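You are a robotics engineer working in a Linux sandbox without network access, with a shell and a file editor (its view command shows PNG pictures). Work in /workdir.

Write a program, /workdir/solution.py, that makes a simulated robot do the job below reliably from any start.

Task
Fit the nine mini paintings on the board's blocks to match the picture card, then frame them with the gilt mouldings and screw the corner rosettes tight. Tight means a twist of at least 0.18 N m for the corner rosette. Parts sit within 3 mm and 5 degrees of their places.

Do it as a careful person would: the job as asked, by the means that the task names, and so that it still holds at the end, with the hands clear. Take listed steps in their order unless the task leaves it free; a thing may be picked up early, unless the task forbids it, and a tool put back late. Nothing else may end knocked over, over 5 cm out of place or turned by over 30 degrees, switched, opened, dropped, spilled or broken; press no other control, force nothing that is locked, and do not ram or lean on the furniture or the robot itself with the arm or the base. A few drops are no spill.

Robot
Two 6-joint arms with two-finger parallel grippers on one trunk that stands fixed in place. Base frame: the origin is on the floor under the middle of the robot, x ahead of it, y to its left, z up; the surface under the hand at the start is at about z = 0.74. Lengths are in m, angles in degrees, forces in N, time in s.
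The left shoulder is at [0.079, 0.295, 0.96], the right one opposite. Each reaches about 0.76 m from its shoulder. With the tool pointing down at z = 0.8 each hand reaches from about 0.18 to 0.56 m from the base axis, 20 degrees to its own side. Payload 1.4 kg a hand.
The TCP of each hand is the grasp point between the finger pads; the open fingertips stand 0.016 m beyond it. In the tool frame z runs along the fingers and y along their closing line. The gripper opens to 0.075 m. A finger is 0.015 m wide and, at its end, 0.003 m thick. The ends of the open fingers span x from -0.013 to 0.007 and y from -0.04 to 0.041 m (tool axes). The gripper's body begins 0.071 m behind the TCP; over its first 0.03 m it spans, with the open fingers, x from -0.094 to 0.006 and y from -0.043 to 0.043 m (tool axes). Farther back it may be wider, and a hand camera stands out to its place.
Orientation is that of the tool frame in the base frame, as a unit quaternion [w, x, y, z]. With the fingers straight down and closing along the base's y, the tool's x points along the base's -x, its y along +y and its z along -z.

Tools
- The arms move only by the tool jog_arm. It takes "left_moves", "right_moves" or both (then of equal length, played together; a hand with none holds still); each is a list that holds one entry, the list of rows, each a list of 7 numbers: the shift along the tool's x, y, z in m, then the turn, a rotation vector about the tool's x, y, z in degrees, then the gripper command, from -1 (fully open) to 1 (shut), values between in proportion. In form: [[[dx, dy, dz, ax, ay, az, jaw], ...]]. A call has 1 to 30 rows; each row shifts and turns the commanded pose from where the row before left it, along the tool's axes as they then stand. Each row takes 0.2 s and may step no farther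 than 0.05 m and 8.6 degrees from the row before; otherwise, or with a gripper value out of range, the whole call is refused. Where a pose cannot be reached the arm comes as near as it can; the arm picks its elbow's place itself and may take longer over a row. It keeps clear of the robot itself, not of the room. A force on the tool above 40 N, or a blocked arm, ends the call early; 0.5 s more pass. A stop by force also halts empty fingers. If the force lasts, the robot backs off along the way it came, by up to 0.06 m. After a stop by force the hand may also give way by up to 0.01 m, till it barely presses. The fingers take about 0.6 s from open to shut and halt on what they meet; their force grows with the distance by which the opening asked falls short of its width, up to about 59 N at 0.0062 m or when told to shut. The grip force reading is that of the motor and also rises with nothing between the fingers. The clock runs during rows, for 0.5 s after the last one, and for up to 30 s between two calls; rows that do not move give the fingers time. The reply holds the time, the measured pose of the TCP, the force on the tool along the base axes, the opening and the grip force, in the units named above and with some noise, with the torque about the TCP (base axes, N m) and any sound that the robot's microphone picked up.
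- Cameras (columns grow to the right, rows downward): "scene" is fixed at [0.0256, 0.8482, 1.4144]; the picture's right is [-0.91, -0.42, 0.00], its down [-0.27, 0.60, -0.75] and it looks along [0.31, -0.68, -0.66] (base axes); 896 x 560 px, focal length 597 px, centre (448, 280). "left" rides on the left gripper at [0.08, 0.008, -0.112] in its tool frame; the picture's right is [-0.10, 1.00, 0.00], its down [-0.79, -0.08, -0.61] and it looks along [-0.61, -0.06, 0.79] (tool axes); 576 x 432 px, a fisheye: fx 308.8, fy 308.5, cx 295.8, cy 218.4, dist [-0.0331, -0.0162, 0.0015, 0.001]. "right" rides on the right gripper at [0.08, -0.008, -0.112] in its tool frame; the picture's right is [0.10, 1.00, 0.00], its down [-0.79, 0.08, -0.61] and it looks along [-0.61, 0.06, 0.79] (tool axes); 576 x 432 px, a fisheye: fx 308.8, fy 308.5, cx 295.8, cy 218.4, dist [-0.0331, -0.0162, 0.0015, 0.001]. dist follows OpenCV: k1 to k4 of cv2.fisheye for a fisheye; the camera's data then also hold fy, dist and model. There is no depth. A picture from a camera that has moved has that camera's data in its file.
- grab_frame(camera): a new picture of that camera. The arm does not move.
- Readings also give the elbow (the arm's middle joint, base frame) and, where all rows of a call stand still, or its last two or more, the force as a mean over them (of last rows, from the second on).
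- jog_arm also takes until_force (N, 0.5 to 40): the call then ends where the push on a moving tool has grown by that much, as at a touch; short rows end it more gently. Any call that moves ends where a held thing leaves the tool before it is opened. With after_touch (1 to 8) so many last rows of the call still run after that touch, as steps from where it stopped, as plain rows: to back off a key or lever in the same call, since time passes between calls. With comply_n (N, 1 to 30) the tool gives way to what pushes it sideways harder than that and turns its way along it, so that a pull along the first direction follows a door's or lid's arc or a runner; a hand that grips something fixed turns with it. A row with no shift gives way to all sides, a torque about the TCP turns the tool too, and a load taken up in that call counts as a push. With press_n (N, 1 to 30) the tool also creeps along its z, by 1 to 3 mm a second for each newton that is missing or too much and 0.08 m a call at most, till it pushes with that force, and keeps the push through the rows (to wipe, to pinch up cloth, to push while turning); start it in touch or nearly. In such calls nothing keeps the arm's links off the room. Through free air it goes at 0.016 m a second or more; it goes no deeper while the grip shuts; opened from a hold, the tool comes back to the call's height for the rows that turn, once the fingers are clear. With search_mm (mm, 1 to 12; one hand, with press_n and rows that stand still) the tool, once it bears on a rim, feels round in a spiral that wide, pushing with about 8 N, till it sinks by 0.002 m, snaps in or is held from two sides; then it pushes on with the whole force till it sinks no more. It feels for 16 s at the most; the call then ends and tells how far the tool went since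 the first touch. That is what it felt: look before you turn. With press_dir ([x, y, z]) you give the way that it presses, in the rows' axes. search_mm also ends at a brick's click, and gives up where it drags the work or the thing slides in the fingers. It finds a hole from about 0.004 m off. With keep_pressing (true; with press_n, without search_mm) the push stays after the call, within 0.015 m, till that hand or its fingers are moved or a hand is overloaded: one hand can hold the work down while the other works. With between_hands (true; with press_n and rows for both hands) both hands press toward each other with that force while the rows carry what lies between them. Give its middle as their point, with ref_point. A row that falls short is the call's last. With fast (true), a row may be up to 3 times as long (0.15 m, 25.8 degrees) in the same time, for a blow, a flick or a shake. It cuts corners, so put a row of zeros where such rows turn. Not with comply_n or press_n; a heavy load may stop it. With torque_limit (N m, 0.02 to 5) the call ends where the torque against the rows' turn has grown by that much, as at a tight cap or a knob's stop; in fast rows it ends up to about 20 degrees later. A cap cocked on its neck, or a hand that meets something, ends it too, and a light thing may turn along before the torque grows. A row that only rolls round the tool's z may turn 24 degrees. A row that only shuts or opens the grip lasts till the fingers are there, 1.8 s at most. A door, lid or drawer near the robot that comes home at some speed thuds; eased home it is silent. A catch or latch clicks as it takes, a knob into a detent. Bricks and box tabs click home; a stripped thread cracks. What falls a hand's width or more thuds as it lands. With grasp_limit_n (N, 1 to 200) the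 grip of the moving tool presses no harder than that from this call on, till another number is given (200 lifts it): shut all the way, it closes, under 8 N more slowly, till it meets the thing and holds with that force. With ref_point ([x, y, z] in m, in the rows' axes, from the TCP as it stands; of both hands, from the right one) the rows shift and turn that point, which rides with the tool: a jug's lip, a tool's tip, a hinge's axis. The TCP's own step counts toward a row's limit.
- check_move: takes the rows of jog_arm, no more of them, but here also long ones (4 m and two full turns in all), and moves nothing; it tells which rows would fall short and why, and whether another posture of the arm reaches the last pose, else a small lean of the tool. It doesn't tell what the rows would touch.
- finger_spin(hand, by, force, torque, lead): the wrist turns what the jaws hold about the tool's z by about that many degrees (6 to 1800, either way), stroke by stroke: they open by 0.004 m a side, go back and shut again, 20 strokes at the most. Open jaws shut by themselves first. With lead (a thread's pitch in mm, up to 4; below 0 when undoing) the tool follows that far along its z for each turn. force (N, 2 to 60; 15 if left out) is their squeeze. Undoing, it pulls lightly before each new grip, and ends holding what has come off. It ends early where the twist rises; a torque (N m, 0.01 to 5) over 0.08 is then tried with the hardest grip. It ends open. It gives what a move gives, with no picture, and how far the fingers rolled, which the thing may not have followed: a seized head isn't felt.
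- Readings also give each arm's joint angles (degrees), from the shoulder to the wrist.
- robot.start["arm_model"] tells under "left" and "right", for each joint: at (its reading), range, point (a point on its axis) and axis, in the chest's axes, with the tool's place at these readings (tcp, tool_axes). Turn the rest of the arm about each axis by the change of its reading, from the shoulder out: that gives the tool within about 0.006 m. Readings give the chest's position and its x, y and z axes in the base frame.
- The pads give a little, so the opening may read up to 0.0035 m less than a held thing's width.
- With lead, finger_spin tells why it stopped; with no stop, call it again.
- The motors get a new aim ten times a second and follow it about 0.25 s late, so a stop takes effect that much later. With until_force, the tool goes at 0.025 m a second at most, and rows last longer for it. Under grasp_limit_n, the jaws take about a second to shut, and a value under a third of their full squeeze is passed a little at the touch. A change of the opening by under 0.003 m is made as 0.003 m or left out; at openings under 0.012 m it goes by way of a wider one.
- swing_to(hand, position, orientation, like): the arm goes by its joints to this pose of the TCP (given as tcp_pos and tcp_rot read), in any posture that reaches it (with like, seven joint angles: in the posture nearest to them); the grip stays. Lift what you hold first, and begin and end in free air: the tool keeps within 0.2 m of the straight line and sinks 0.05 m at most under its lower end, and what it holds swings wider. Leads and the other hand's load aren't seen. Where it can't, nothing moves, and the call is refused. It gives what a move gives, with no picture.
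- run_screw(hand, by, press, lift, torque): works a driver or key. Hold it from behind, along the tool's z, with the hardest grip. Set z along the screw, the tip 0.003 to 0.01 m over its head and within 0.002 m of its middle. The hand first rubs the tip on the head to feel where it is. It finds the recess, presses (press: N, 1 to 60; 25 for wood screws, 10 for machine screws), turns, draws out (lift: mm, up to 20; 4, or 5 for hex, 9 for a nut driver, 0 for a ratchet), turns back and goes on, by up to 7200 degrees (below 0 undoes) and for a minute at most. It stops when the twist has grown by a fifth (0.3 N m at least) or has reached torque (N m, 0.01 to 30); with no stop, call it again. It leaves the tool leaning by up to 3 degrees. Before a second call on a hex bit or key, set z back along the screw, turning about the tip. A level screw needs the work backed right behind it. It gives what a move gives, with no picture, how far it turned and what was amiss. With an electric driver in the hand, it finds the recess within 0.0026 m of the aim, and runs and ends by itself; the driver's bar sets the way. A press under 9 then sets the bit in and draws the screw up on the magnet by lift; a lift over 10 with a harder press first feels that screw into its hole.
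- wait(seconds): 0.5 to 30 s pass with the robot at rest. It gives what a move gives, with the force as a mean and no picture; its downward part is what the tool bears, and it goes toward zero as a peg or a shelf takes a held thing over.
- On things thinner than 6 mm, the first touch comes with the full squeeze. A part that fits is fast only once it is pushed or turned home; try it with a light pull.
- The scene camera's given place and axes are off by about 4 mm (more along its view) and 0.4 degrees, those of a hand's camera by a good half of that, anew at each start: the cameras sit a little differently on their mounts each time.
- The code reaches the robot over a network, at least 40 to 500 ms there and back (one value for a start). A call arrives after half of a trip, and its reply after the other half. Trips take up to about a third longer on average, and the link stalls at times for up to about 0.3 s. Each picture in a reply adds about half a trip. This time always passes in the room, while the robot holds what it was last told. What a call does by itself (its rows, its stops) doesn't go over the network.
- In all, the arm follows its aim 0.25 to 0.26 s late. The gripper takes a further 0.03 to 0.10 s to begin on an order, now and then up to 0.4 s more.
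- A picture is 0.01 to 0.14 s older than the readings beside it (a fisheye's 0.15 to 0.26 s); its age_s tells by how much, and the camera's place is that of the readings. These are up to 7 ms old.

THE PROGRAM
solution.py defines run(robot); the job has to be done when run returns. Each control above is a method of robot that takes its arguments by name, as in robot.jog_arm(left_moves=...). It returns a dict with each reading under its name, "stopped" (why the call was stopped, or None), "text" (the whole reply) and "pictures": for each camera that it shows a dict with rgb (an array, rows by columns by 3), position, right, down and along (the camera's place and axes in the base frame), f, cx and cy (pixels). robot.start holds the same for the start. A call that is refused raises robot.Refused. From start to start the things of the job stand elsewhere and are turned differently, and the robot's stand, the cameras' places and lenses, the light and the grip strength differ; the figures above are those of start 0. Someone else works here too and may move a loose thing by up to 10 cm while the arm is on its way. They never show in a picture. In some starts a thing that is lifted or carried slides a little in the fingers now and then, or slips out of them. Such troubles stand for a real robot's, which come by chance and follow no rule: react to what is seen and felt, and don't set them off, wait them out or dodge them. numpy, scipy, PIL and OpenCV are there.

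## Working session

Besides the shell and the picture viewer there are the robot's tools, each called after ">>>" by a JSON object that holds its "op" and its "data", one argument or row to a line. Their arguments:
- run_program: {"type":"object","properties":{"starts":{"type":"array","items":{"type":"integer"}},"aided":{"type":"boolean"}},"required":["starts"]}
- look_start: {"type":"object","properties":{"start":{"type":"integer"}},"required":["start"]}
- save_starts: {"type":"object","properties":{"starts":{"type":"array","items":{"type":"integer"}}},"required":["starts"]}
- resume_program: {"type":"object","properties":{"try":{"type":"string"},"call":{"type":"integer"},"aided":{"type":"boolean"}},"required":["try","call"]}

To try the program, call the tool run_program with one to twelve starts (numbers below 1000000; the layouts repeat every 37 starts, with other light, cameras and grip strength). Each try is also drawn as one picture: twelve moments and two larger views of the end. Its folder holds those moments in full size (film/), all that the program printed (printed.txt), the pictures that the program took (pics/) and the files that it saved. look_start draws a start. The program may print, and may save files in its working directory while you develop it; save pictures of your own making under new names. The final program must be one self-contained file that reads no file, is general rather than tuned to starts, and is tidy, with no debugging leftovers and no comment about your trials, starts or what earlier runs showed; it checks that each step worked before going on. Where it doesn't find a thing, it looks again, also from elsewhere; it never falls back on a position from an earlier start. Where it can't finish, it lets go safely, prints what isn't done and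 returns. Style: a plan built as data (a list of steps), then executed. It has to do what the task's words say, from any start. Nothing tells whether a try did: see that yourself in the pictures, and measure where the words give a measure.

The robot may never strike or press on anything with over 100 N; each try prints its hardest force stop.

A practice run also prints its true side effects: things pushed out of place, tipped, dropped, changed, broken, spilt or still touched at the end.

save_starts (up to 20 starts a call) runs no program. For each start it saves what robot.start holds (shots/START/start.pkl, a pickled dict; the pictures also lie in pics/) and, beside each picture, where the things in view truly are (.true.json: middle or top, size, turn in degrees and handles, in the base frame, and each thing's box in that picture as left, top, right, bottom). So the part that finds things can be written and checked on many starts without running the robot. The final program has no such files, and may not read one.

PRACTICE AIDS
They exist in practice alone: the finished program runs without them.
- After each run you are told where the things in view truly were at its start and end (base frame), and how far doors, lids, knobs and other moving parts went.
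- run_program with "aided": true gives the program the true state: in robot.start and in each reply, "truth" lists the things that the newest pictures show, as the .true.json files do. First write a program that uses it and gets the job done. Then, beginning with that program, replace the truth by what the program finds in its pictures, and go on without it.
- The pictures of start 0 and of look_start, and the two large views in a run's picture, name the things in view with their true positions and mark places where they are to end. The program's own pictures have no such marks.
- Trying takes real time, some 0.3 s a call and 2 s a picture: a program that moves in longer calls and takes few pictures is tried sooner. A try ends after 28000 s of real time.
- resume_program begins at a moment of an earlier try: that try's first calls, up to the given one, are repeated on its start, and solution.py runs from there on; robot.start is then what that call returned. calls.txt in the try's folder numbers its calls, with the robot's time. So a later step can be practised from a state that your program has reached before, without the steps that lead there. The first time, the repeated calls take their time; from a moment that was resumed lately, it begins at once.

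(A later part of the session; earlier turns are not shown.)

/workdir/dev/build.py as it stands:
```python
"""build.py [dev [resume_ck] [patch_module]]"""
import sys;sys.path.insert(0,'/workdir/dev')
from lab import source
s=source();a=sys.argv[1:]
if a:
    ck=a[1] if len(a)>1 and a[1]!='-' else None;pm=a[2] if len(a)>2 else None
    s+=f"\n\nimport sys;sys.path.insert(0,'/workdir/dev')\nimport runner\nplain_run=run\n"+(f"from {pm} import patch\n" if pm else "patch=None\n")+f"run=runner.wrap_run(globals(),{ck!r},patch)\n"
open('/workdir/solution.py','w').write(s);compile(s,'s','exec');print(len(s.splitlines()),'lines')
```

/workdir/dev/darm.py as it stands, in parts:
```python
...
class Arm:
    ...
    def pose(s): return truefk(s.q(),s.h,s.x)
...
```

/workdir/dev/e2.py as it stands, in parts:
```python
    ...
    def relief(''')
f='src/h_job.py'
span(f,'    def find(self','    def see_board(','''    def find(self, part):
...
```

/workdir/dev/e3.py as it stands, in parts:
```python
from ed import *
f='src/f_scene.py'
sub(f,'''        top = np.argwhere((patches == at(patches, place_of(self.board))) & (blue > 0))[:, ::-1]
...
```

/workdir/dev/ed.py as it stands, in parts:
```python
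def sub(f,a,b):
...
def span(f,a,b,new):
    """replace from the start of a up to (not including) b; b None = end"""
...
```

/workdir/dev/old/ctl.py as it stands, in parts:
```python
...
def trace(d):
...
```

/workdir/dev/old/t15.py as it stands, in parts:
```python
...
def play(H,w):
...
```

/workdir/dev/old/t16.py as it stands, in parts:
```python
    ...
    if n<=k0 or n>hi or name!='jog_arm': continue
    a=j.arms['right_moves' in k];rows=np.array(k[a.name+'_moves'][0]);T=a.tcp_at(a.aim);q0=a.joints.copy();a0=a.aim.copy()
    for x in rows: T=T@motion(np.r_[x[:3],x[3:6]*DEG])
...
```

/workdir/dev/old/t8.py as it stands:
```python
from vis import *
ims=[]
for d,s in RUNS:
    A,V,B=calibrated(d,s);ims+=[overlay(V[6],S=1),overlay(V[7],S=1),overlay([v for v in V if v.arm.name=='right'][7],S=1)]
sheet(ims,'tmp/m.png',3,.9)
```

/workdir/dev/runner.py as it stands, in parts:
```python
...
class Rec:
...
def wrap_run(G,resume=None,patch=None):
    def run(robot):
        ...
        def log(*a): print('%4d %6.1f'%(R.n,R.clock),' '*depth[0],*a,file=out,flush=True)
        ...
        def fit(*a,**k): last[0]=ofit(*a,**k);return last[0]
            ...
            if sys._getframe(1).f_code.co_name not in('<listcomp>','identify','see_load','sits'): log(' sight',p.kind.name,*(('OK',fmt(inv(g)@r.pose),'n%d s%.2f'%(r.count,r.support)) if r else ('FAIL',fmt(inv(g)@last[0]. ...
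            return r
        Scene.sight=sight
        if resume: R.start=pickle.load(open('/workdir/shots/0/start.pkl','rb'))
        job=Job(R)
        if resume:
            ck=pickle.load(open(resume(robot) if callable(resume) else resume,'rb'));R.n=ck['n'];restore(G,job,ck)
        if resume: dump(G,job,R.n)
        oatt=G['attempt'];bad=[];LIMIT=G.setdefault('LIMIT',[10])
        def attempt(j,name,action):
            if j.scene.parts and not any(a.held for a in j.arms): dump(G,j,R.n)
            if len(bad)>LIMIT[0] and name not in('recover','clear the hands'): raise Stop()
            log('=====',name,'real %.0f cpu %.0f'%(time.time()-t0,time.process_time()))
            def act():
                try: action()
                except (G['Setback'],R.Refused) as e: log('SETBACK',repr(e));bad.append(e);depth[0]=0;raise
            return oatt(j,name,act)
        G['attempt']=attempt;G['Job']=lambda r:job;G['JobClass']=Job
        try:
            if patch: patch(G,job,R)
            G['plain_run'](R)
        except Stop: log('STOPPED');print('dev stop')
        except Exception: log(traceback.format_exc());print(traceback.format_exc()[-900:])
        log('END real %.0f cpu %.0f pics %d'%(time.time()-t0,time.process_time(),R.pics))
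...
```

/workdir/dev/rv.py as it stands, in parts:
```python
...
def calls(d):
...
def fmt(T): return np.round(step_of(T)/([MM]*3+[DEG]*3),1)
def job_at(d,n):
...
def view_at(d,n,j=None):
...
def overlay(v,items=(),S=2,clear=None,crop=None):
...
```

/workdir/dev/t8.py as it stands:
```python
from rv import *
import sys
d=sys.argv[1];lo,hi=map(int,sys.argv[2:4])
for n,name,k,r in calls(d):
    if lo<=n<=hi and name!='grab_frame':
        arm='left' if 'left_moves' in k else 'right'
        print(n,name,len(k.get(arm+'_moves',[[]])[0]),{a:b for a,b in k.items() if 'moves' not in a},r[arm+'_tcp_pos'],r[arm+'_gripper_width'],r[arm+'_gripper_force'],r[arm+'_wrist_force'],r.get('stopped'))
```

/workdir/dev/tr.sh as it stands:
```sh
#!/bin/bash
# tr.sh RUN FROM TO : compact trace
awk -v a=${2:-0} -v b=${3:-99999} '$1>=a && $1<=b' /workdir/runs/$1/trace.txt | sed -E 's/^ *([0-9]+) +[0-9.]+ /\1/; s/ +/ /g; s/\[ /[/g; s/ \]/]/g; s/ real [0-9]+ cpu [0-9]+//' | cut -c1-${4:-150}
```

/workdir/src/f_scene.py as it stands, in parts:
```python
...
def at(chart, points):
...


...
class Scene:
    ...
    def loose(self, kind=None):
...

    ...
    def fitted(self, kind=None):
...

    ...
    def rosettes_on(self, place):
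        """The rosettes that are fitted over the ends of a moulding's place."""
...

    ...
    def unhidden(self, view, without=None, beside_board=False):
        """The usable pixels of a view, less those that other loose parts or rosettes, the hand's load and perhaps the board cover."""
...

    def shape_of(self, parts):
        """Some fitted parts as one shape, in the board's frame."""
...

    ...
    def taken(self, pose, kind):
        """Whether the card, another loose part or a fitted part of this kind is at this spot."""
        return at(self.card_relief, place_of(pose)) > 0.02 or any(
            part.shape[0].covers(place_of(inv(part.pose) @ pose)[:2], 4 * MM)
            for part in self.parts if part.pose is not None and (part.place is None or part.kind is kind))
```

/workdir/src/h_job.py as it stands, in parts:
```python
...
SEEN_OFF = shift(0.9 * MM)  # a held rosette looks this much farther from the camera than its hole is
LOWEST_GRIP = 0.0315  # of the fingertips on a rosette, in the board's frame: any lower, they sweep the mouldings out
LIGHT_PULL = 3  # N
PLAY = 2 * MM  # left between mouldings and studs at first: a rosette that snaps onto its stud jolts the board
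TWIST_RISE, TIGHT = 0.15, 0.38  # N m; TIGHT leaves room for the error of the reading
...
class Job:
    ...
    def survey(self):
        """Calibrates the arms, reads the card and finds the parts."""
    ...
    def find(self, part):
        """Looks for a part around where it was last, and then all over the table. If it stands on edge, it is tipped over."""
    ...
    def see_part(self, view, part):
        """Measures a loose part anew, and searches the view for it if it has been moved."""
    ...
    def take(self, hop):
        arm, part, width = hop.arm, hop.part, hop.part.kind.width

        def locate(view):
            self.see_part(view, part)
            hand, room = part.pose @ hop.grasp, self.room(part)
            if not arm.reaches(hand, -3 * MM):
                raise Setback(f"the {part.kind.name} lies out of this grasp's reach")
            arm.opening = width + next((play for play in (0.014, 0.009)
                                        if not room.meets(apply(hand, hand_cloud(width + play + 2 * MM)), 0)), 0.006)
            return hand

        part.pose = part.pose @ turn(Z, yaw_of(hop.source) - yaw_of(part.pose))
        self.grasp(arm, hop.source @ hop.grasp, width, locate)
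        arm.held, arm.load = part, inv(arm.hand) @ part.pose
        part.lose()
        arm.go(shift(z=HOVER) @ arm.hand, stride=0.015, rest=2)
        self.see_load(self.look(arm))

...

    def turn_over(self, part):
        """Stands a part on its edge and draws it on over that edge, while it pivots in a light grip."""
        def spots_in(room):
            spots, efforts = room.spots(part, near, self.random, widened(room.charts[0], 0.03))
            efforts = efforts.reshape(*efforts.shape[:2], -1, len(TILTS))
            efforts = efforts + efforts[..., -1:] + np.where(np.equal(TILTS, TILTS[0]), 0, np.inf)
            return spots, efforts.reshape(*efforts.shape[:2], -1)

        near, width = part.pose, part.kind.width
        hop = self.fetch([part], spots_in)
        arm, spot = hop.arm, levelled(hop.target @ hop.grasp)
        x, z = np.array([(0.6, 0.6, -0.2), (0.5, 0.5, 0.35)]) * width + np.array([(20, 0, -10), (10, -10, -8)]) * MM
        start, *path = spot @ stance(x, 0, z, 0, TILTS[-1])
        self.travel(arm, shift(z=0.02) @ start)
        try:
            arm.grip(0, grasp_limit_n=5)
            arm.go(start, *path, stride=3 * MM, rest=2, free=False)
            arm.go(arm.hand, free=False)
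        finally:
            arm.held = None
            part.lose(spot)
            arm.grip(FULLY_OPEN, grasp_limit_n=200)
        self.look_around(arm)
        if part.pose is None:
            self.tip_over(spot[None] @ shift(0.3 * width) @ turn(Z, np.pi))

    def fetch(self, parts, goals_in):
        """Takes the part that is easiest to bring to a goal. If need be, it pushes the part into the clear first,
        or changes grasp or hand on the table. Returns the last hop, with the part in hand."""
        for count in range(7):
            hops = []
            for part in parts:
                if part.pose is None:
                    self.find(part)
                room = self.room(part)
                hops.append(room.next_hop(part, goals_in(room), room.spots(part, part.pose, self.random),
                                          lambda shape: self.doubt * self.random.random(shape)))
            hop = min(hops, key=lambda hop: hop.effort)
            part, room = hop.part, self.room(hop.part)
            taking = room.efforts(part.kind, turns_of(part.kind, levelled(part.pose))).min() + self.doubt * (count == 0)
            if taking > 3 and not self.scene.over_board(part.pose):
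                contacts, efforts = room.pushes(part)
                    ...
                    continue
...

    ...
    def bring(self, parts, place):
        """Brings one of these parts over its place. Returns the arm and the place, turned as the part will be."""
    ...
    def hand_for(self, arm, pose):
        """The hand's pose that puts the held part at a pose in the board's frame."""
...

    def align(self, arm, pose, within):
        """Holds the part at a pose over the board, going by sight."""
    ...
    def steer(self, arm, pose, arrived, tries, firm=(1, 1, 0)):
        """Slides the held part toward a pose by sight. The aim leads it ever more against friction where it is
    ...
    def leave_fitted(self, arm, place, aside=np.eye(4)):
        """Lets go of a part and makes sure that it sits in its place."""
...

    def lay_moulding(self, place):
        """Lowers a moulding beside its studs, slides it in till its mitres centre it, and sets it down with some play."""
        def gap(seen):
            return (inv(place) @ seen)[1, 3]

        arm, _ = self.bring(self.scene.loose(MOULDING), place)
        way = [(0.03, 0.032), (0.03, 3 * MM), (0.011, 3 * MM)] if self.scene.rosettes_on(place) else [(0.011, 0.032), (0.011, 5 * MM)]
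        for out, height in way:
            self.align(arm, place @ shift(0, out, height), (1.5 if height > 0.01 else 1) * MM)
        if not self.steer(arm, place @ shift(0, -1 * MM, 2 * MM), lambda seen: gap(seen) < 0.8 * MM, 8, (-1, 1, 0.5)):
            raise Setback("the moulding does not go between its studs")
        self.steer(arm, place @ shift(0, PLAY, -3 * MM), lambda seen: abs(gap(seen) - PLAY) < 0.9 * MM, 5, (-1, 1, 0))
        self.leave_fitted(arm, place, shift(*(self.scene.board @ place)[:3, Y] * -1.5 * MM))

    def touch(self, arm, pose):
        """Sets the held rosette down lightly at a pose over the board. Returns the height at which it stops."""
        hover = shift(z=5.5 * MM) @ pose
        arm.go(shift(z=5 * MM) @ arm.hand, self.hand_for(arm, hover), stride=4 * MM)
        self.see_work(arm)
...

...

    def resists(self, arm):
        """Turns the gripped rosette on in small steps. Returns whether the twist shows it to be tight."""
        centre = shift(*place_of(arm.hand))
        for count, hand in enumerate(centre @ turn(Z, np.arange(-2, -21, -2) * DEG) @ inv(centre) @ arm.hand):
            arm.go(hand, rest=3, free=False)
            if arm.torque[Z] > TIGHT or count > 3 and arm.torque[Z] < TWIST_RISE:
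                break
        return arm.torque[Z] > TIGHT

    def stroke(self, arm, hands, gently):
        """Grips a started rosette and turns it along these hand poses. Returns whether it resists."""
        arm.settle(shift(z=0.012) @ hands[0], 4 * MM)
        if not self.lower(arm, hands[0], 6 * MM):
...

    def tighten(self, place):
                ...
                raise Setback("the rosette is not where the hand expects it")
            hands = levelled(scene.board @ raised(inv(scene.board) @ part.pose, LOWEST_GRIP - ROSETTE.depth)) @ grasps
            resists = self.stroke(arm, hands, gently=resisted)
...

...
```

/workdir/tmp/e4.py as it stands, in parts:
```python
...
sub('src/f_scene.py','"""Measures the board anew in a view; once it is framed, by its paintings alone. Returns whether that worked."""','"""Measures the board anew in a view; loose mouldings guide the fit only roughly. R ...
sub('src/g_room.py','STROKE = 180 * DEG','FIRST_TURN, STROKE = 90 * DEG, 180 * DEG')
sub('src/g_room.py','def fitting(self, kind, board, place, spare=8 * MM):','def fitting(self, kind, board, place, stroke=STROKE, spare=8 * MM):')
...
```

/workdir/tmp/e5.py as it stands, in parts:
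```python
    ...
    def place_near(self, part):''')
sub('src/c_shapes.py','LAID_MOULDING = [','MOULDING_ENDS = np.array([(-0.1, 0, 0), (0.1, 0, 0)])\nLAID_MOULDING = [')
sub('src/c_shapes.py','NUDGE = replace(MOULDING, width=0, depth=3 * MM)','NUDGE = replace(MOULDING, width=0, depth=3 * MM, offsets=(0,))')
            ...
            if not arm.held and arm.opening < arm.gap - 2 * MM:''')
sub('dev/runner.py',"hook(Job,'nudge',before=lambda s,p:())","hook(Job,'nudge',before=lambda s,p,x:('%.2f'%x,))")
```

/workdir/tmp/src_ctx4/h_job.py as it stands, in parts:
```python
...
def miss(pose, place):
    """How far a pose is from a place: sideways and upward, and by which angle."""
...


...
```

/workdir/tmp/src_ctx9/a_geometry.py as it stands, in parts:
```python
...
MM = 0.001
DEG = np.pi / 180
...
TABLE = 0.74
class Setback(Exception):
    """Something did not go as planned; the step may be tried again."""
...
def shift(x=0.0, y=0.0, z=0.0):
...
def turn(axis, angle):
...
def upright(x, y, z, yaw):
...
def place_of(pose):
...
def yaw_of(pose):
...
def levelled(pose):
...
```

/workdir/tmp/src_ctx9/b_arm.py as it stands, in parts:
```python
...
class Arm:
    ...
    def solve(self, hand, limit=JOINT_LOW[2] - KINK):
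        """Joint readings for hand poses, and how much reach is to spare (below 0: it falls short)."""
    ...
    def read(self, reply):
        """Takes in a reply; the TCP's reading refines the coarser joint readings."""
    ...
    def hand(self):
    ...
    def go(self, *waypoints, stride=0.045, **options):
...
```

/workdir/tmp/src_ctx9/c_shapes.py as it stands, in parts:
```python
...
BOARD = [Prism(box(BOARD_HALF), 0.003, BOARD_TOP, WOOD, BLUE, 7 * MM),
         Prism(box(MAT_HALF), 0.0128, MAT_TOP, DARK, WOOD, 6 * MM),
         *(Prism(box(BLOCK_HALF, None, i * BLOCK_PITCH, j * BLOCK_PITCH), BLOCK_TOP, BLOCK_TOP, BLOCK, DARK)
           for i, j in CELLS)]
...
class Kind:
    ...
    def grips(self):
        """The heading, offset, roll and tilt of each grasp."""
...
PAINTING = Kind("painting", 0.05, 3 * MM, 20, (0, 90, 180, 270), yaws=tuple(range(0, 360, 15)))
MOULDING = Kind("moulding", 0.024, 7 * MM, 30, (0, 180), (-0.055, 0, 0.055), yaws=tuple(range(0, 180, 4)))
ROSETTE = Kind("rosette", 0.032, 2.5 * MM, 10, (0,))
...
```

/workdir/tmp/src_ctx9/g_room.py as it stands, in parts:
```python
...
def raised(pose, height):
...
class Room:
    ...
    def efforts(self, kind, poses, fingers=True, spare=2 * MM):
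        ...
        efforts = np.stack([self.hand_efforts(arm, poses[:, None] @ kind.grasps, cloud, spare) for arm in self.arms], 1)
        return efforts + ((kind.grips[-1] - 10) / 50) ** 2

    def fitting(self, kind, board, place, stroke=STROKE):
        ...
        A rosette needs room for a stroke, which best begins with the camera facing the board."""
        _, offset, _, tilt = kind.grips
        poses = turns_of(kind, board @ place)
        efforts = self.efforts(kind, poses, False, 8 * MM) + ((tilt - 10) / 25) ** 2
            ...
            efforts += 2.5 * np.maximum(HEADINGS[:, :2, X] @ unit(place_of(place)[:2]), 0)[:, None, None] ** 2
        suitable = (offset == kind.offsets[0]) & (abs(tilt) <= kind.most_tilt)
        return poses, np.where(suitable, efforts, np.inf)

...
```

```bash
cd /workdir/dev; python - <<'EOF'
from rv import *
ims=[]
for d,n in (('035_start3',762),('035_start8',597),('035_start8',600)):
    j,v=view_at(d,n);it=[(BOARD+j.scene.shape_of(j.scene.fitted()),j.scene.board),(v.arm.held.shape,v.hand@v.arm.load)]
    ims.append(overlay(v,it,S=1.3,clear=j.scene.unhidden(v))[:480,30:600]);print(n,fmt(v.hand),v.joints/DEG,fmt(v.arm.load))
    if n==600:
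        S=j.scene;clear=S.unhidden(v);g=upright(*place_of(S.board)[:2],TABLE,yaw_of(S.board));sh=BOARD+S.shape_of(S.fitted())
        f=fit(v,sh,g,(3*MM,2*MM,.4*DEG,15*MM),clear);print(fmt(inv(g)@f.pose),f.count,f.support)
        f=fit(v,sh,f.pose,(1.2*MM,2*MM,.4*DEG,.4*DEG),clear);print(fmt(inv(g)@f.pose),f.count,f.support)
        f=fit(v,sh,f.pose,(5*MM,8*MM,3*DEG,2*DEG),clear);f=fit(v,sh,f.pose,(2*MM,5*MM,2*DEG,1*DEG),clear);print(fmt(inv(g)@f.pose),f.count,f.support)
cv2.imwrite('/workdir/tmp/a.png',np.hstack(ims)[...,::-1])
EOF
python t8.py 035_start8 592 600
```

```text
762 [341.4 138.8 756.4   1.8 -10.5  -0.3] [-29.4  29.3 117.7  24.3  -6.3 -29.7] [ 49.6  -0.1 -12.5   0.   11.    0.1]
597 [542.7 -44.5 766.   16.6 -15.9  89.1] [ 25.7  83.1  13.8  78.5 -20.1 -64.3] [  46.4   -0.4  -25.2  -31.5   -0.1 -177.1]
600 [539.5 -42.3 777.9  16.  -17.8  89.9] [ 26.1  71.3  35.2  67.  -20.2 -64.5] [  46.4   -0.4  -25.2  -31.5   -0.1 -177.1]
[-0.7  1.9  3.  -1.5 -0.2 -0.1] 412 0.43829787234042555
[ 0.   0.8  3.6 -1.8 -0.4 -0.1] 415 0.44195953141640043
[ 2.  -0.   9.6  1.3 -1.6 -0.1] 636 0.6846071044133477
592 jog_arm 2 {} [0.5379, -0.0467, 0.7932] 0.023 50.3 [-1.4, -1.6, -0.2] None
593 jog_arm 2 {} [0.5346, -0.0484, 0.7812] 0.023 49.8 [-1.7, 0.4, 1.0] None
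594 jog_arm 2 {} [0.5241, -0.0545, 0.766] 0.023 49.6 [2.0, 0.2, -1.1] None
595 jog_arm 2 {} [0.5317, -0.0519, 0.7769] 0.023 50.2 [0.9, 1.4, -0.9] None
596 wait 0 {'seconds': 1} [0.5316, -0.0518, 0.7768] 0.023 50.2 [1.0, 1.3, -1.9] None
598 jog_arm 5 {} [0.5549, -0.0347, 0.8086] 0.023 50.4 [0.2, 0.3, 2.6] None
599 wait 0 {'seconds': 1} [0.5266, -0.0481, 0.7882] 0.023 50.3 [-3.7, -1.6, -0.5] None
```

View /workdir/tmp/a.png

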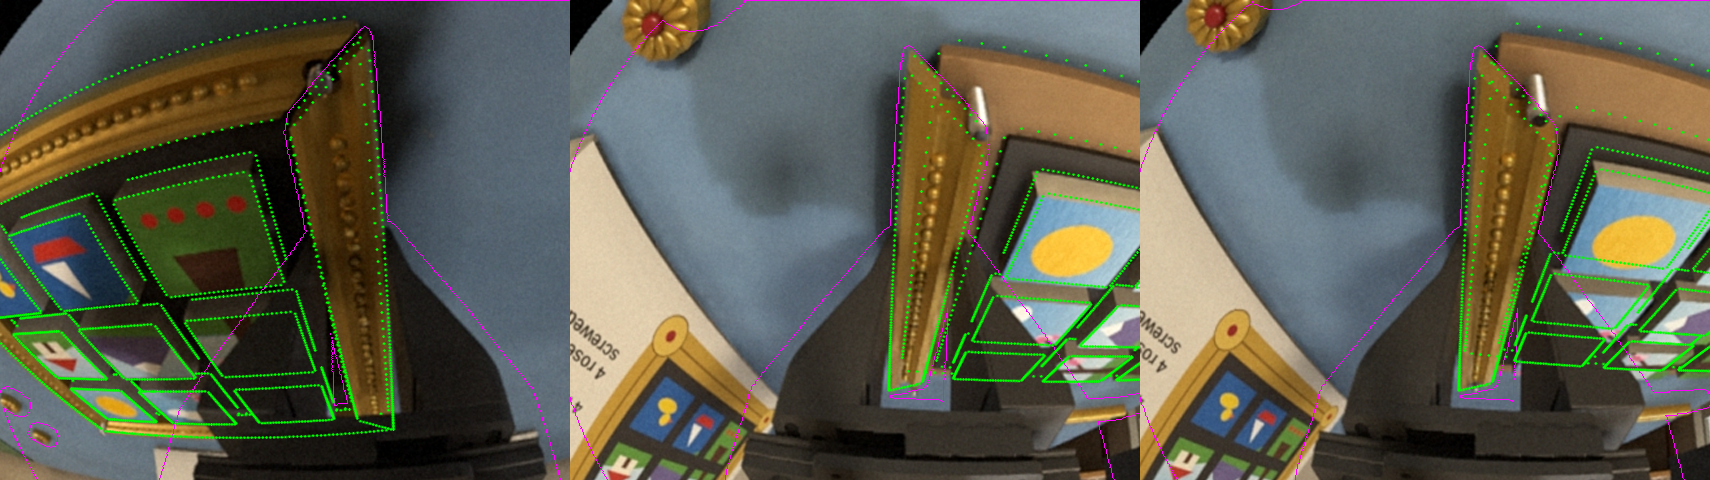

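```bash
cd /workdir; dev/tr.sh 035_start0 69 111 150 | grep -v "lower"; cd dev; python - <<'EOF'
from rv import *
for n,name,k,r in calls('035_start0'):
    if n in (89,91,92): print(n,r['text'][:420].replace('\n',' | '), len(k.get('right_moves',[[]])[0]))
EOF
cd ..; n=$(grep "SETBACK" runs/035_start7/trace.txt | head -1 | awk '{print $1}'); dev/tr.sh 035_start7 $((n-22)) $((n+3)) 150
```

```text
69 get_to_know right (0.399 0.084 0.740 h-1 t0) True [-0. 0.4 0.4 -4.4 1.7 -2.3 -0. 0. 3.6 0.1 -0.6 -2.7 -0.6 0.6 -0.3 0.3 -0.2]
69 survey ['(0.280 0.344 0.738 h-172 t-0)', '(0.246 0.534 0.740 h76 t-0)', '(0.416 0.433 0.740 h31 t-0)', '(0.332 0.453 0.740 h167 t0)', '(0.349 0.545
69 ===== bring the board within reach
69 take right moulding 15 from (0.341 -0.105 0.746 h-2 t10) to (0.552 -0.289 0.747 h-90 t10) final e0.3
71 sight moulding OK [-0.1 1. 0.4 0. 0. 0.3] n137 s0.96
76 sight moulding OK [-1.6 -0.3 -0.4 0. 0.1 0.] n139 s0.94
80 grasp gap 0.0228
81 ! jog_arm [('stopped', 'stopped in row 5 (right hand): the held thing left the tool; the commanded pose is now the measured one')]
82 SETBACK Setback('stopped in row 5 (right hand): the held thing left the tool; the commanded pose is now the measured one')
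82 ===== recover
88 ===== find lost parts
88 find moulding
90 sight painting FAIL [0.3 3.1 -0.4 0.4 -0.3 0.9] n81 s0.65
90 sight painting OK [-1.9 1.9 -0.9 -0.3 0.9 -0.7] n131 s0.87
90 ===== turn parts face up
90 turn_over painting (0.169 0.119 0.744 h179 t23)
90 push painting (0.169 0.119 0.744 h179 t23) (0.192 0.094 0.744 h89 t0) 0.02
91 ! jog_arm [('stopped', None), ('right hand out of reach, approached as far as the arm can', "row 24 (row 24: the arm would meet the robot's body; s
92 SETBACK Setback('right hand out of reach, approached as far as the arm can')
92 ===== recover
98 ===== turn parts face up
98 turn_over painting (0.169 0.119 0.744 h179 t23)
98 push painting (0.169 0.119 0.744 h179 t23) (0.192 0.094 0.744 h89 t0) 0.02
100 sight painting FAIL [-15.7 4.8 -0.2 -0.2 5.9 0.8] n36 s0.29
100 SETBACK Setback('the painting is not where it was')
100 ===== recover
106 ===== find lost parts
106 find painting
109 sight painting FAIL [-1.2 1.5 0.1 -0.1 -0. 0.5] n5 s0.04
111 sight painting OK [-3.2 1.9 -0.7 0.5 0.2 1.] n125 s0.83
111 sight rosette OK [-1.4 -0.1 -0.8 0.1 0.3 0.] n58 s0.91
111 ===== bring the board within reach
111 take right moulding 15 from (0.340 -0.110 0.750 h2 t20) to (0.347 -0.377 0.747 h33 t20) final e0.4
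89 clock: 166.2 | left_tcp_pos: [0.2075, 0.4662, 1.0014] | left_tcp_rot: [0.0, -0.388, 0.922, -0.005] | left_wrist_force: [-0.8, -0.7, -0.2] | left_mean force: [0.11, -0.08, -0.23] | left_ft_torque: [0.01, -0.04, 0.02] | left_gripper_width: 0.075 | left_gripper_force: 0.1 | left_joint angles: [-48.3, -1.0, 0.0, 100.8, 80.4, 89.5, -2.6] | left_elbow: [0.07, 0.3119, 1.224] | right_tcp_pos: [0.2747, -0.1051, 0.9621] | right_tcp_rot: [0.029, 0.9 17
91 clock: 177.2 | left_tcp_pos: [0.2075, 0.4664, 1.0014] | left_tcp_rot: [0.0, -0.388, 0.922, -0.005] | left_wrist_force: [-0.2, -0.8, -0.2] | left_ft_torque: [0.01, -0.02, 0.01] | left_gripper_width: 0.075 | left_gripper_force: 0.0 | left_joint angles: [-48.3, -1.0, 0.0, 100.8, 80.4, 89.5, -2.6] | left_elbow: [0.07, 0.3119, 1.224] | right_tcp_pos: [0.1914, 0.0553, 0.8599] | right_tcp_rot: [-0.17, -0.447, 0.85, 0.219] | right_wrist_force: [- 29
92 clock: 178.3 | left_tcp_pos: [0.2075, 0.4664, 1.0014] | left_tcp_rot: [0.0, -0.388, 0.922, -0.005] | left_wrist_force: [-0.3, 0.6, -0.4] | left_mean force: [-0.03, -0.32, -0.23] | left_ft_torque: [0.01, -0.03, 0.01] | left_gripper_width: 0.075 | left_gripper_force: 0.1 | left_joint angles: [-48.4, -1.0, 0.0, 100.7, 80.4, 89.5, -2.6] | left_elbow: [0.07, 0.3119, 1.224] | right_tcp_pos: [0.1914, 0.0552, 0.8598] | right_tcp_rot: [-0.17, -0.4 0
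309 push (0.692 0.546 0.744 h-59 t0)
309 push painting (0.692 0.546 0.744 h-59 t0) (0.691 0.575 0.744 h-79 t0) 0.02
312 sight painting OK [-1.3 2.1 -0.3 0.4 0.1 0.2] n149 s0.99
318 sight painting OK [0.2 1.1 -0.2 0.5 0. -0.] n149 s0.99
322 lower [0.1 1.7 -0.9 0.1 0.1 0.] True
330 push (0.699 0.534 0.744 h-60 t0)
330 push painting (0.699 0.534 0.744 h-60 t0) (0.716 0.515 0.744 h140 t0) 0.04
330 SETBACK Setback('the painting lies out of reach')
330 ===== recover
```

```bash
cd /workdir
python - <<'EOF'
import sys; sys.path.insert(0,'/workdir/dev')
from ed import *
f='src/h_job.py'
span(f,'    def resists(self, arm):','    def stroke','''    def resists(self, arm):
        """Turns the gripped rosette on in small steps, far enough for the fingers to settle between its lobes.
        Returns whether the twist shows it to be tight."""
        centre, twists = shift(*place_of(arm.hand)), []
        for hand in centre @ turn(Z, np.arange(-2, -41, -2) * DEG) @ inv(centre) @ arm.hand:
            arm.go(hand, rest=3, free=False)
            twists.append(arm.torque[Z])
            if max(twists) > TIGHT or len(twists) > 4 and max(twists) < TWIST_RISE:
                break
        return max(twists) > TIGHT

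''')
sub(f,"hands = levelled(scene.board @ raised(inv(scene.board) @ part.pose, LOWEST_GRIP - ROSETTE.depth)) @ grasps",
"hands = levelled(scene.board @ shift(*place_of(inv(scene.board) @ part.pose)[:2], GRIP_HEIGHT - ROSETTE.depth)) @ grasps")
sub(f,"LOWEST_GRIP = 0.0315  # of the fingertips on a rosette, in the board's frame: any lower, they sweep the mouldings out","GRIP_HEIGHT = 0.0315  # of the fingertips on a started rosette, in the board's frame: any lower, they sweep the mouldings out")
span(f,'    def lay_moulding(self, place):','    def touch','''    def lay_moulding(self, place):
        """Lowers a moulding beside its studs, slides it in till its mitres centre it, and sets it down with some play."""
        def gap(seen):
            return (inv(place) @ seen)[1, 3]

        arm, _ = self.bring(self.scene.loose(MOULDING), place)
        beside = np.clip(arm.solve(self.hand_for(arm, place))[1] - 0.01, 8 * MM, 0.016)
        outside = 0.03 if self.scene.rosettes_on(place) else beside
        self.align(arm, place @ shift(0, outside, 0.032), 1.5 * MM)
        for out in sorted({outside, beside}, reverse=True):
            self.align(arm, place @ shift(0, out, 4 * MM), 1 * MM)
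        self.steer(arm, place @ shift(0, -1 * MM, 2 * MM), lambda seen: gap(seen) < 0.8 * MM, 5, (-1, 1, 0.5))
        self.steer(arm, place @ shift(0, PLAY, -3 * MM), lambda seen: abs(gap(seen) - PLAY) < 0.9 * MM, 5, (-1, 1, 0))
        if np.greater(miss(inv(self.scene.board) @ arm.hand @ arm.load, place)[:2], (7 * MM, 5 * MM)).any():
            raise Setback("the moulding does not go between its studs")
        self.leave_fitted(arm, place, shift(*(self.scene.board @ place)[:3, Y] * -1.5 * MM))

''')
sub(f,'''        arm, part, width = hop.arm, hop.part, hop.part.kind.width

        def locate(view):
            self.see_part(view, part)
            hand, room = part.pose @ hop.grasp, self.room(part)
''','''        """Grasps a part and lifts it. A rosette that lies face down is pinched high, so that it can pivot."""
        arm, part, width = hop.arm, hop.part, hop.part.kind.width
        grasp = shift(z=5 * MM * (part.face_down and part.kind is ROSETTE)) @ hop.grasp

        def locate(view):
            self.see_part(view, part)
            hand, room = part.pose @ grasp, self.room(part)
''')
sub(f,"self.grasp(arm, hop.source @ hop.grasp, width, locate)","self.grasp(arm, hop.source @ grasp, width, locate)")
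sub('src/c_shapes.py','(0, 180), (-0.055, 0, 0.055), yaws','(0, 180), (-0.08, -0.055, 0, 0.055), yaws')
sub('src/g_room.py','''        return efforts + ((kind.grips[-1] - 10) / 50) ** 2''','''        _, offset, _, tilt = kind.grips
        return efforts + ((tilt - 10) / 50) ** 2 + 0.8 * (abs(offset) > 0.06)''')
sub('src/g_room.py','suitable = (offset == kind.offsets[0]) & (abs(tilt) <= kind.most_tilt)','suitable = ((offset < 0) == (kind is MOULDING)) & (abs(tilt) <= kind.most_tilt)')
sub('src/f_scene.py','''        """Whether the card, another loose part or a fitted part of this kind is at this spot."""
        return at(self.card_relief, place_of(pose)) > 0.02 or any(''','''        """Whether this spot is off the table, or the card, another loose part or a fitted part of this kind is there."""
        return at(self.card_relief + self.off_table, place_of(pose)) > 0.02 or any(''')
sub('dev/runner.py',"G.setdefault('LIMIT',[10])","G.setdefault('LIMIT',[22])")
EOF
cat > dev/p_exp.py <<'EOF'
import os
def patch(G,job,R):
    np=G['np'];S=job.scene;log=G['log']
    start=int(os.getcwd().split('start')[-1])
    if start<1000: return
    def att(n,f):
        ok=G['attempt'](job,n,f)
        if not ok: G['attempt'](job,'recover',job.recover)
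        return ok
    def flips(R):
        v=start//37%4
        job.survey();src=open('/workdir/src/h_job.py').read();src=src[src.index('    def turn_over'):src.index('    def fetch')]
        src=src.replace('grasp_limit_n=5','grasp_limit_n=%d'%(5,10,3,5)[v])
        if v==3: src=src.replace('(20, 0, -10), (10, -10, -8)','(20, 4, -14), (10, -6, -7)')
        exec('class Var:\n'+src,G)
        near=lambda p:np.hypot(p.pose[0,3]-.4,abs(p.pose[1,3])-.35)
        p=min(S.loose(G['ROSETTE']),key=near)
        while R.clock<600:
            if p.pose is None: att('find',lambda:job.find(p));log('FOUND',p.pose is not None,p.face_down);continue
            was=p.face_down
            att('turn',lambda:G['Var'].turn_over(job,p))
            log('FLIP v%d'%v,was,'->',None if p.pose is None else p.face_down)
    G['plain_run']=flips
EOF
python dev/build.py dev - p_exp; cd dev; python - <<'EOF'
from rv import *
import glob,os
# does the off-table test reject any true part position?
for d in sorted(glob.glob('/workdir/runs/03[35]_*')):
    d=os.path.basename(d);j=job_at(d,0);S=j.scene;dist=cv2.distanceTransform(np.uint8(S.off_table==0),cv2.DIST_L2,3)*2
    print(d[4:],'%.0f'%min(at(dist,place_of(p.pose)) for p in S.parts if p.pose is not None),end=' | ')
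EOF
```

```text
2068 lines
start1 57 | start12 31 | start2 38 | start20 90 | start22 48 | start23 38 | start32 57 | start9 82 | start0 32 | start1037 32 | start1074 31 | start1111 31 | start1148 31 | start3 52 | start4 61 | start5 69 | start7 44 | start8 17 | 
```

>>> {"op": "run_program", "data": {
  "starts": [1037,1074,1111,1148],
  "aided": true
}}

```text
start 1037: the program ran to its end; ended at 622 s after 334 calls; force stops 0; side effects: none; picture: runs/038_start1037/film.png
truly, at the start (base frame, m): mounting board middle [0.345, 0.066, 0.757], turned -89.0 degrees; mini painting middle [0.526, 0.31, 0.746], turned -119.0 degrees; mini painting middle [0.25, 0.308, 0.746], turned 29.0 degrees; mini painting middle [0.553, 0.169, 0.746], turned -113.0 degrees; mini painting middle [0.604, 0.531, 0.746], turned -139.0 degrees; mini painting middle [0.25, 0.518, 0.746], turned -93.0 degrees; mini painting middle [0.568, 0.419, 0.746], turned -44.0 degrees; mini painting middle [0.372, 0.267, 0.746], turned 171.0 degrees; mini painting middle [0.541, 0.067, 0.746], turned -176.0 degrees; mini painting middle [0.339, 0.363, 0.746], turned 34.0 degrees; gilt moulding middle [0.38, -0.09, 0.747], turned 0.0 degrees; gilt moulding middle [0.42, -0.146, 0.747], turned 176.0 degrees; gilt moulding middle [0.331, -0.231, 0.747], turned -14.0 degrees; gilt moulding middle [0.361, -0.444, 0.747], turned 169.0 degrees; corner rosette middle [0.244, -0.364, 0.746], turned 175.0 degrees; corner rosette middle [0.216, -0.134, 0.746], turned -70.0 degrees
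truly, at the end (base frame, m): mounting board middle [0.345, 0.066, 0.757], turned -89.0 degrees; mini painting middle [0.526, 0.31, 0.746], turned -119.0 degrees; mini painting middle [0.25, 0.308, 0.746], turned 29.0 degrees; mini painting middle [0.553, 0.169, 0.746], turned -113.0 degrees; mini painting middle [0.604, 0.531, 0.746], turned -139.0 degrees; mini painting middle [0.25, 0.518, 0.746], turned -93.0 degrees; mini painting middle [0.568, 0.419, 0.746], turned -44.0 degrees; mini painting middle [0.372, 0.267, 0.746], turned 171.0 degrees; mini painting middle [0.541, 0.067, 0.746], turned -176.0 degrees; mini painting middle [0.339, 0.363, 0.746], turned 34.0 degrees; gilt moulding middle [0.38, -0.09, 0.747], turned 0.0 degrees; gilt moulding middle [0.42, -0.146, 0.747], turned 176.0 degrees; gilt moulding middle [0.331, -0.231, 0.747], turned -14.0 degrees; gilt moulding middle [0.361, -0.444, 0.747], turned 169.0 degrees; corner rosette middle [0.244, -0.364, 0.746], turned 175.0 degrees; corner rosette middle [0.216, -0.134, 0.746], turned -70.0 degrees

start 1074: the program ran to its end; ended at 609 s after 363 calls; force stops 0; side effects: none; picture: runs/038_start1074/film.png
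truly, at the start (base frame, m): mounting board middle [0.345, 0.066, 0.757], turned -89.0 degrees; mini painting middle [0.526, 0.31, 0.746], turned -119.0 degrees; mini painting middle [0.25, 0.308, 0.746], turned 29.0 degrees; mini painting middle [0.553, 0.169, 0.746], turned -113.0 degrees; mini painting middle [0.604, 0.531, 0.746], turned -139.0 degrees; mini painting middle [0.25, 0.518, 0.746], turned -93.0 degrees; mini painting middle [0.568, 0.419, 0.746], turned -44.0 degrees; mini painting middle [0.372, 0.267, 0.746], turned 171.0 degrees; mini painting middle [0.541, 0.067, 0.746], turned -176.0 degrees; mini painting middle [0.339, 0.363, 0.746], turned 34.0 degrees; gilt moulding middle [0.38, -0.09, 0.747], turned 0.0 degrees; gilt moulding middle [0.42, -0.146, 0.747], turned 176.0 degrees; gilt moulding middle [0.331, -0.231, 0.747], turned -14.0 degrees; gilt moulding middle [0.361, -0.444, 0.747], turned 169.0 degrees; corner rosette middle [0.244, -0.364, 0.746], turned 175.0 degrees; corner rosette middle [0.216, -0.134, 0.746], turned -70.0 degrees
truly, at the end (base frame, m): mounting board middle [0.345, 0.066, 0.757], turned -89.0 degrees; mini painting middle [0.526, 0.31, 0.746], turned -119.0 degrees; mini painting middle [0.25, 0.308, 0.746], turned 29.0 degrees; mini painting middle [0.553, 0.169, 0.746], turned -113.0 degrees; mini painting middle [0.604, 0.531, 0.746], turned -139.0 degrees; mini painting middle [0.25, 0.518, 0.746], turned -93.0 degrees; mini painting middle [0.372, 0.267, 0.746], turned 171.0 degrees; mini painting middle [0.541, 0.067, 0.746], turned -176.0 degrees; mini painting middle [0.339, 0.363, 0.746], turned 34.0 degrees; gilt moulding middle [0.38, -0.09, 0.747], turned 0.0 degrees; gilt moulding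 middle [0.42, -0.146, 0.747], turned 176.0 degrees; gilt moulding middle [0.331, -0.231, 0.747], turned -14.0 degrees; gilt moulding middle [0.361, -0.444, 0.747], turned 169.0 degrees; corner rosette middle [0.244, -0.364, 0.746], turned 175.0 degrees; corner rosette middle [0.216, -0.134, 0.746], turned -70.0 degrees; corner rosette middle [0.381, -0.331, 0.746], turned 7.0 degrees

start 1111: the program ran to its end; ended at 627 s after 385 calls; force stops 0; side effects: none; picture: runs/038_start1111/film.png
truly, at the start (base frame, m): mounting board middle [0.345, 0.066, 0.757], turned -89.0 degrees; mini painting middle [0.526, 0.31, 0.746], turned -119.0 degrees; mini painting middle [0.25, 0.308, 0.746], turned 29.0 degrees; mini painting middle [0.553, 0.169, 0.746], turned -113.0 degrees; mini painting middle [0.604, 0.531, 0.746], turned -139.0 degrees; mini painting middle [0.25, 0.518, 0.746], turned -93.0 degrees; mini painting middle [0.568, 0.419, 0.746], turned -44.0 degrees; mini painting middle [0.372, 0.267, 0.746], turned 171.0 degrees; mini painting middle [0.541, 0.067, 0.746], turned -176.0 degrees; mini painting middle [0.339, 0.363, 0.746], turned 34.0 degrees; gilt moulding middle [0.38, -0.09, 0.747], turned 0.0 degrees; gilt moulding middle [0.42, -0.146, 0.747], turned 176.0 degrees; gilt moulding middle [0.331, -0.231, 0.747], turned -14.0 degrees; gilt moulding middle [0.361, -0.444, 0.747], turned 169.0 degrees; corner rosette middle [0.244, -0.364, 0.746], turned 175.0 degrees; corner rosette middle [0.216, -0.134, 0.746], turned -70.0 degrees
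truly, at the end (base frame, m): mounting board middle [0.345, 0.066, 0.757], turned -89.0 degrees; mini painting middle [0.526, 0.31, 0.746], turned -119.0 degrees; mini painting middle [0.25, 0.308, 0.746], turned 29.0 degrees; mini painting middle [0.553, 0.169, 0.746], turned -113.0 degrees; mini painting middle [0.604, 0.531, 0.746], turned -139.0 degrees; mini painting middle [0.25, 0.518, 0.746], turned -93.0 degrees; mini painting middle [0.568, 0.419, 0.746], turned -44.0 degrees; mini painting middle [0.372, 0.267, 0.746], turned 171.0 degrees; mini painting middle [0.541, 0.067, 0.746], turned -176.0 degrees; mini painting middle [0.339, 0.363, 0.746], turned 34.0 degrees; gilt moulding middle [0.38, -0.09, 0.747], turned 0.0 degrees; gilt moulding middle [0.42, -0.146, 0.747], turned 176.0 degrees; gilt moulding middle [0.331, -0.231, 0.747], turned -14.0 degrees; gilt moulding middle [0.361, -0.444, 0.747], turned 169.0 degrees; corner rosette middle [0.244, -0.364, 0.746], turned 175.0 degrees; corner rosette middle [0.216, -0.134, 0.746], turned -70.0 degrees
turn: stopped in row 6 (right hand): the held thing left the tool; the commanded pose is now the measured one
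turn: stopped in row 7 (right hand): the held thing left the tool; the commanded pose is now the measured one

start 1148: the program ran to its end; ended at 604 s after 345 calls; force stops 0; side effects: none; picture: runs/038_start1148/film.png
truly, at the start (base frame, m): mounting board middle [0.345, 0.066, 0.757], turned -89.0 degrees; mini painting middle [0.526, 0.31, 0.746], turned -119.0 degrees; mini painting middle [0.25, 0.308, 0.746], turned 29.0 degrees; mini painting middle [0.553, 0.169, 0.746], turned -113.0 degrees; mini painting middle [0.604, 0.531, 0.746], turned -139.0 degrees; mini painting middle [0.25, 0.518, 0.746], turned -93.0 degrees; mini painting middle [0.568, 0.419, 0.746], turned -44.0 degrees; mini painting middle [0.372, 0.267, 0.746], turned 171.0 degrees; mini painting middle [0.541, 0.067, 0.746], turned -176.0 degrees; mini painting middle [0.339, 0.363, 0.746], turned 34.0 degrees; gilt moulding middle [0.38, -0.09, 0.747], turned 0.0 degrees; gilt moulding middle [0.42, -0.146, 0.747], turned 176.0 degrees; gilt moulding middle [0.331, -0.231, 0.747], turned -14.0 degrees; gilt moulding middle [0.361, -0.444, 0.747], turned 169.0 degrees; corner rosette middle [0.244, -0.364, 0.746], turned 175.0 degrees; corner rosette middle [0.216, -0.134, 0.746], turned -70.0 degrees
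truly, at the end (base frame, m): mounting board middle [0.345, 0.066, 0.757], turned -89.0 degrees; mini painting middle [0.526, 0.31, 0.746], turned -119.0 degrees; mini painting middle [0.25, 0.308, 0.746], turned 29.0 degrees; mini painting middle [0.553, 0.169, 0.746], turned -113.0 degrees; mini painting middle [0.604, 0.531, 0.746], turned -139.0 degrees; mini painting middle [0.25, 0.518, 0.746], turned -93.0 degrees; mini painting middle [0.568, 0.419, 0.746], turned -44.0 degrees; mini painting middle [0.372, 0.267, 0.746], turned 171.0 degrees; mini painting middle [0.541, 0.067, 0.746], turned -176.0 degrees; mini painting middle [0.339, 0.363, 0.746], turned 34.0 degrees; gilt moulding middle [0.38, -0.09, 0.747], turned 0.0 degrees; gilt moulding middle [0.42, -0.146, 0.747], turned 176.0 degrees; gilt moulding middle [0.331, -0.231, 0.747], turned -14.0 degrees; gilt moulding middle [0.361, -0.444, 0.747], turned 169.0 degrees; corner rosette middle [0.244, -0.364, 0.746], turned 175.0 degrees; corner rosette middle [0.216, -0.134, 0.746], turned -70.0 degrees
```

```bash
cd /workdir; cat > dev/fl.sh <<'EOF'
for d in /workdir/runs/$1_*; do echo $(basename $d) $(grep "FLIP\|FOUND\|tip_over" $d/trace.txt | awk '{ if ($3=="FLIP") printf "%s>%s ", substr($5,1,1), substr($7,1,1); else if ($3=="tip_over") printf "tip:"; else printf "[found %s] ", substr($5,1,1)}'); done
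EOF
sh dev/fl.sh 038; grep "SETBACK" -B4 runs/038_start1111/trace.txt | cut -c1-140
```

```text
038_start1037 F>T tip:T>F tip:F>T tip:T>F F>T tip:T>F F>T tip:T>F tip:F>T tip:T>F tip:F>T
038_start1074 F>T T>T T>F F>T T>F F>T tip:T>F tip:F>T T>T T>T T>F F>T T>F F>T T>T
038_start1111 F>T T>F F>T tip:T>F F>T tip:T>F F>T T>F F>T tip:T>F F>N [found F] tip:F>T T>N [found T] T>T
038_start1148 F>T T>T T>F F>T tip:T>F F>T tip:T>F tip:F>T tip:T>F F>T tip:T>F F>T
 301  504.0    sight rosette OK [-0.6 -1.2  0.9  0.2 -0.  -0. ] n64 s1.00
 302  506.0   lower [ 0.1 -2.   0.4 -0.4 -0.  -0.1] True
 306  510.3   grasp gap 0.0306
 307  512.2     ! jog_arm [('stopped', 'stopped in row 6 (right hand): the held thing left the tool; the commanded pose is now the measured 
 308  513.3  SETBACK Setback('stopped in row 6 (right hand): the held thing left the tool; the commanded pose is now the measured one')
--
 351  579.4   lower [-1.7  0.3  0.2 -0.   0.5  0. ] True
 353  582.1   grasp gap 0.0304
 355  584.0   see_load [ 4.6 -6.3] p-25.5 s1.00
 356  585.9    ! jog_arm [('stopped', 'stopped in row 7 (right hand): the held thing left the tool; the commanded pose is now the measured o
 357  587.0  SETBACK Setback('stopped in row 7 (right hand): the held thing left the tool; the commanded pose is now the measured one')
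```

```bash
cd /workdir; python dev/build.py; tail -5 solution.py
```

```text
2061 lines
    execute(job, plan)
    for arm in job.arms:
        attempt(job, "clear the hands", partial(job.park, arm))
    undone = [step.name for step in plan if not (job.scene.parts and step.is_done())]
    print("Not done: " + "; ".join(undone) if undone else "Done.")
```

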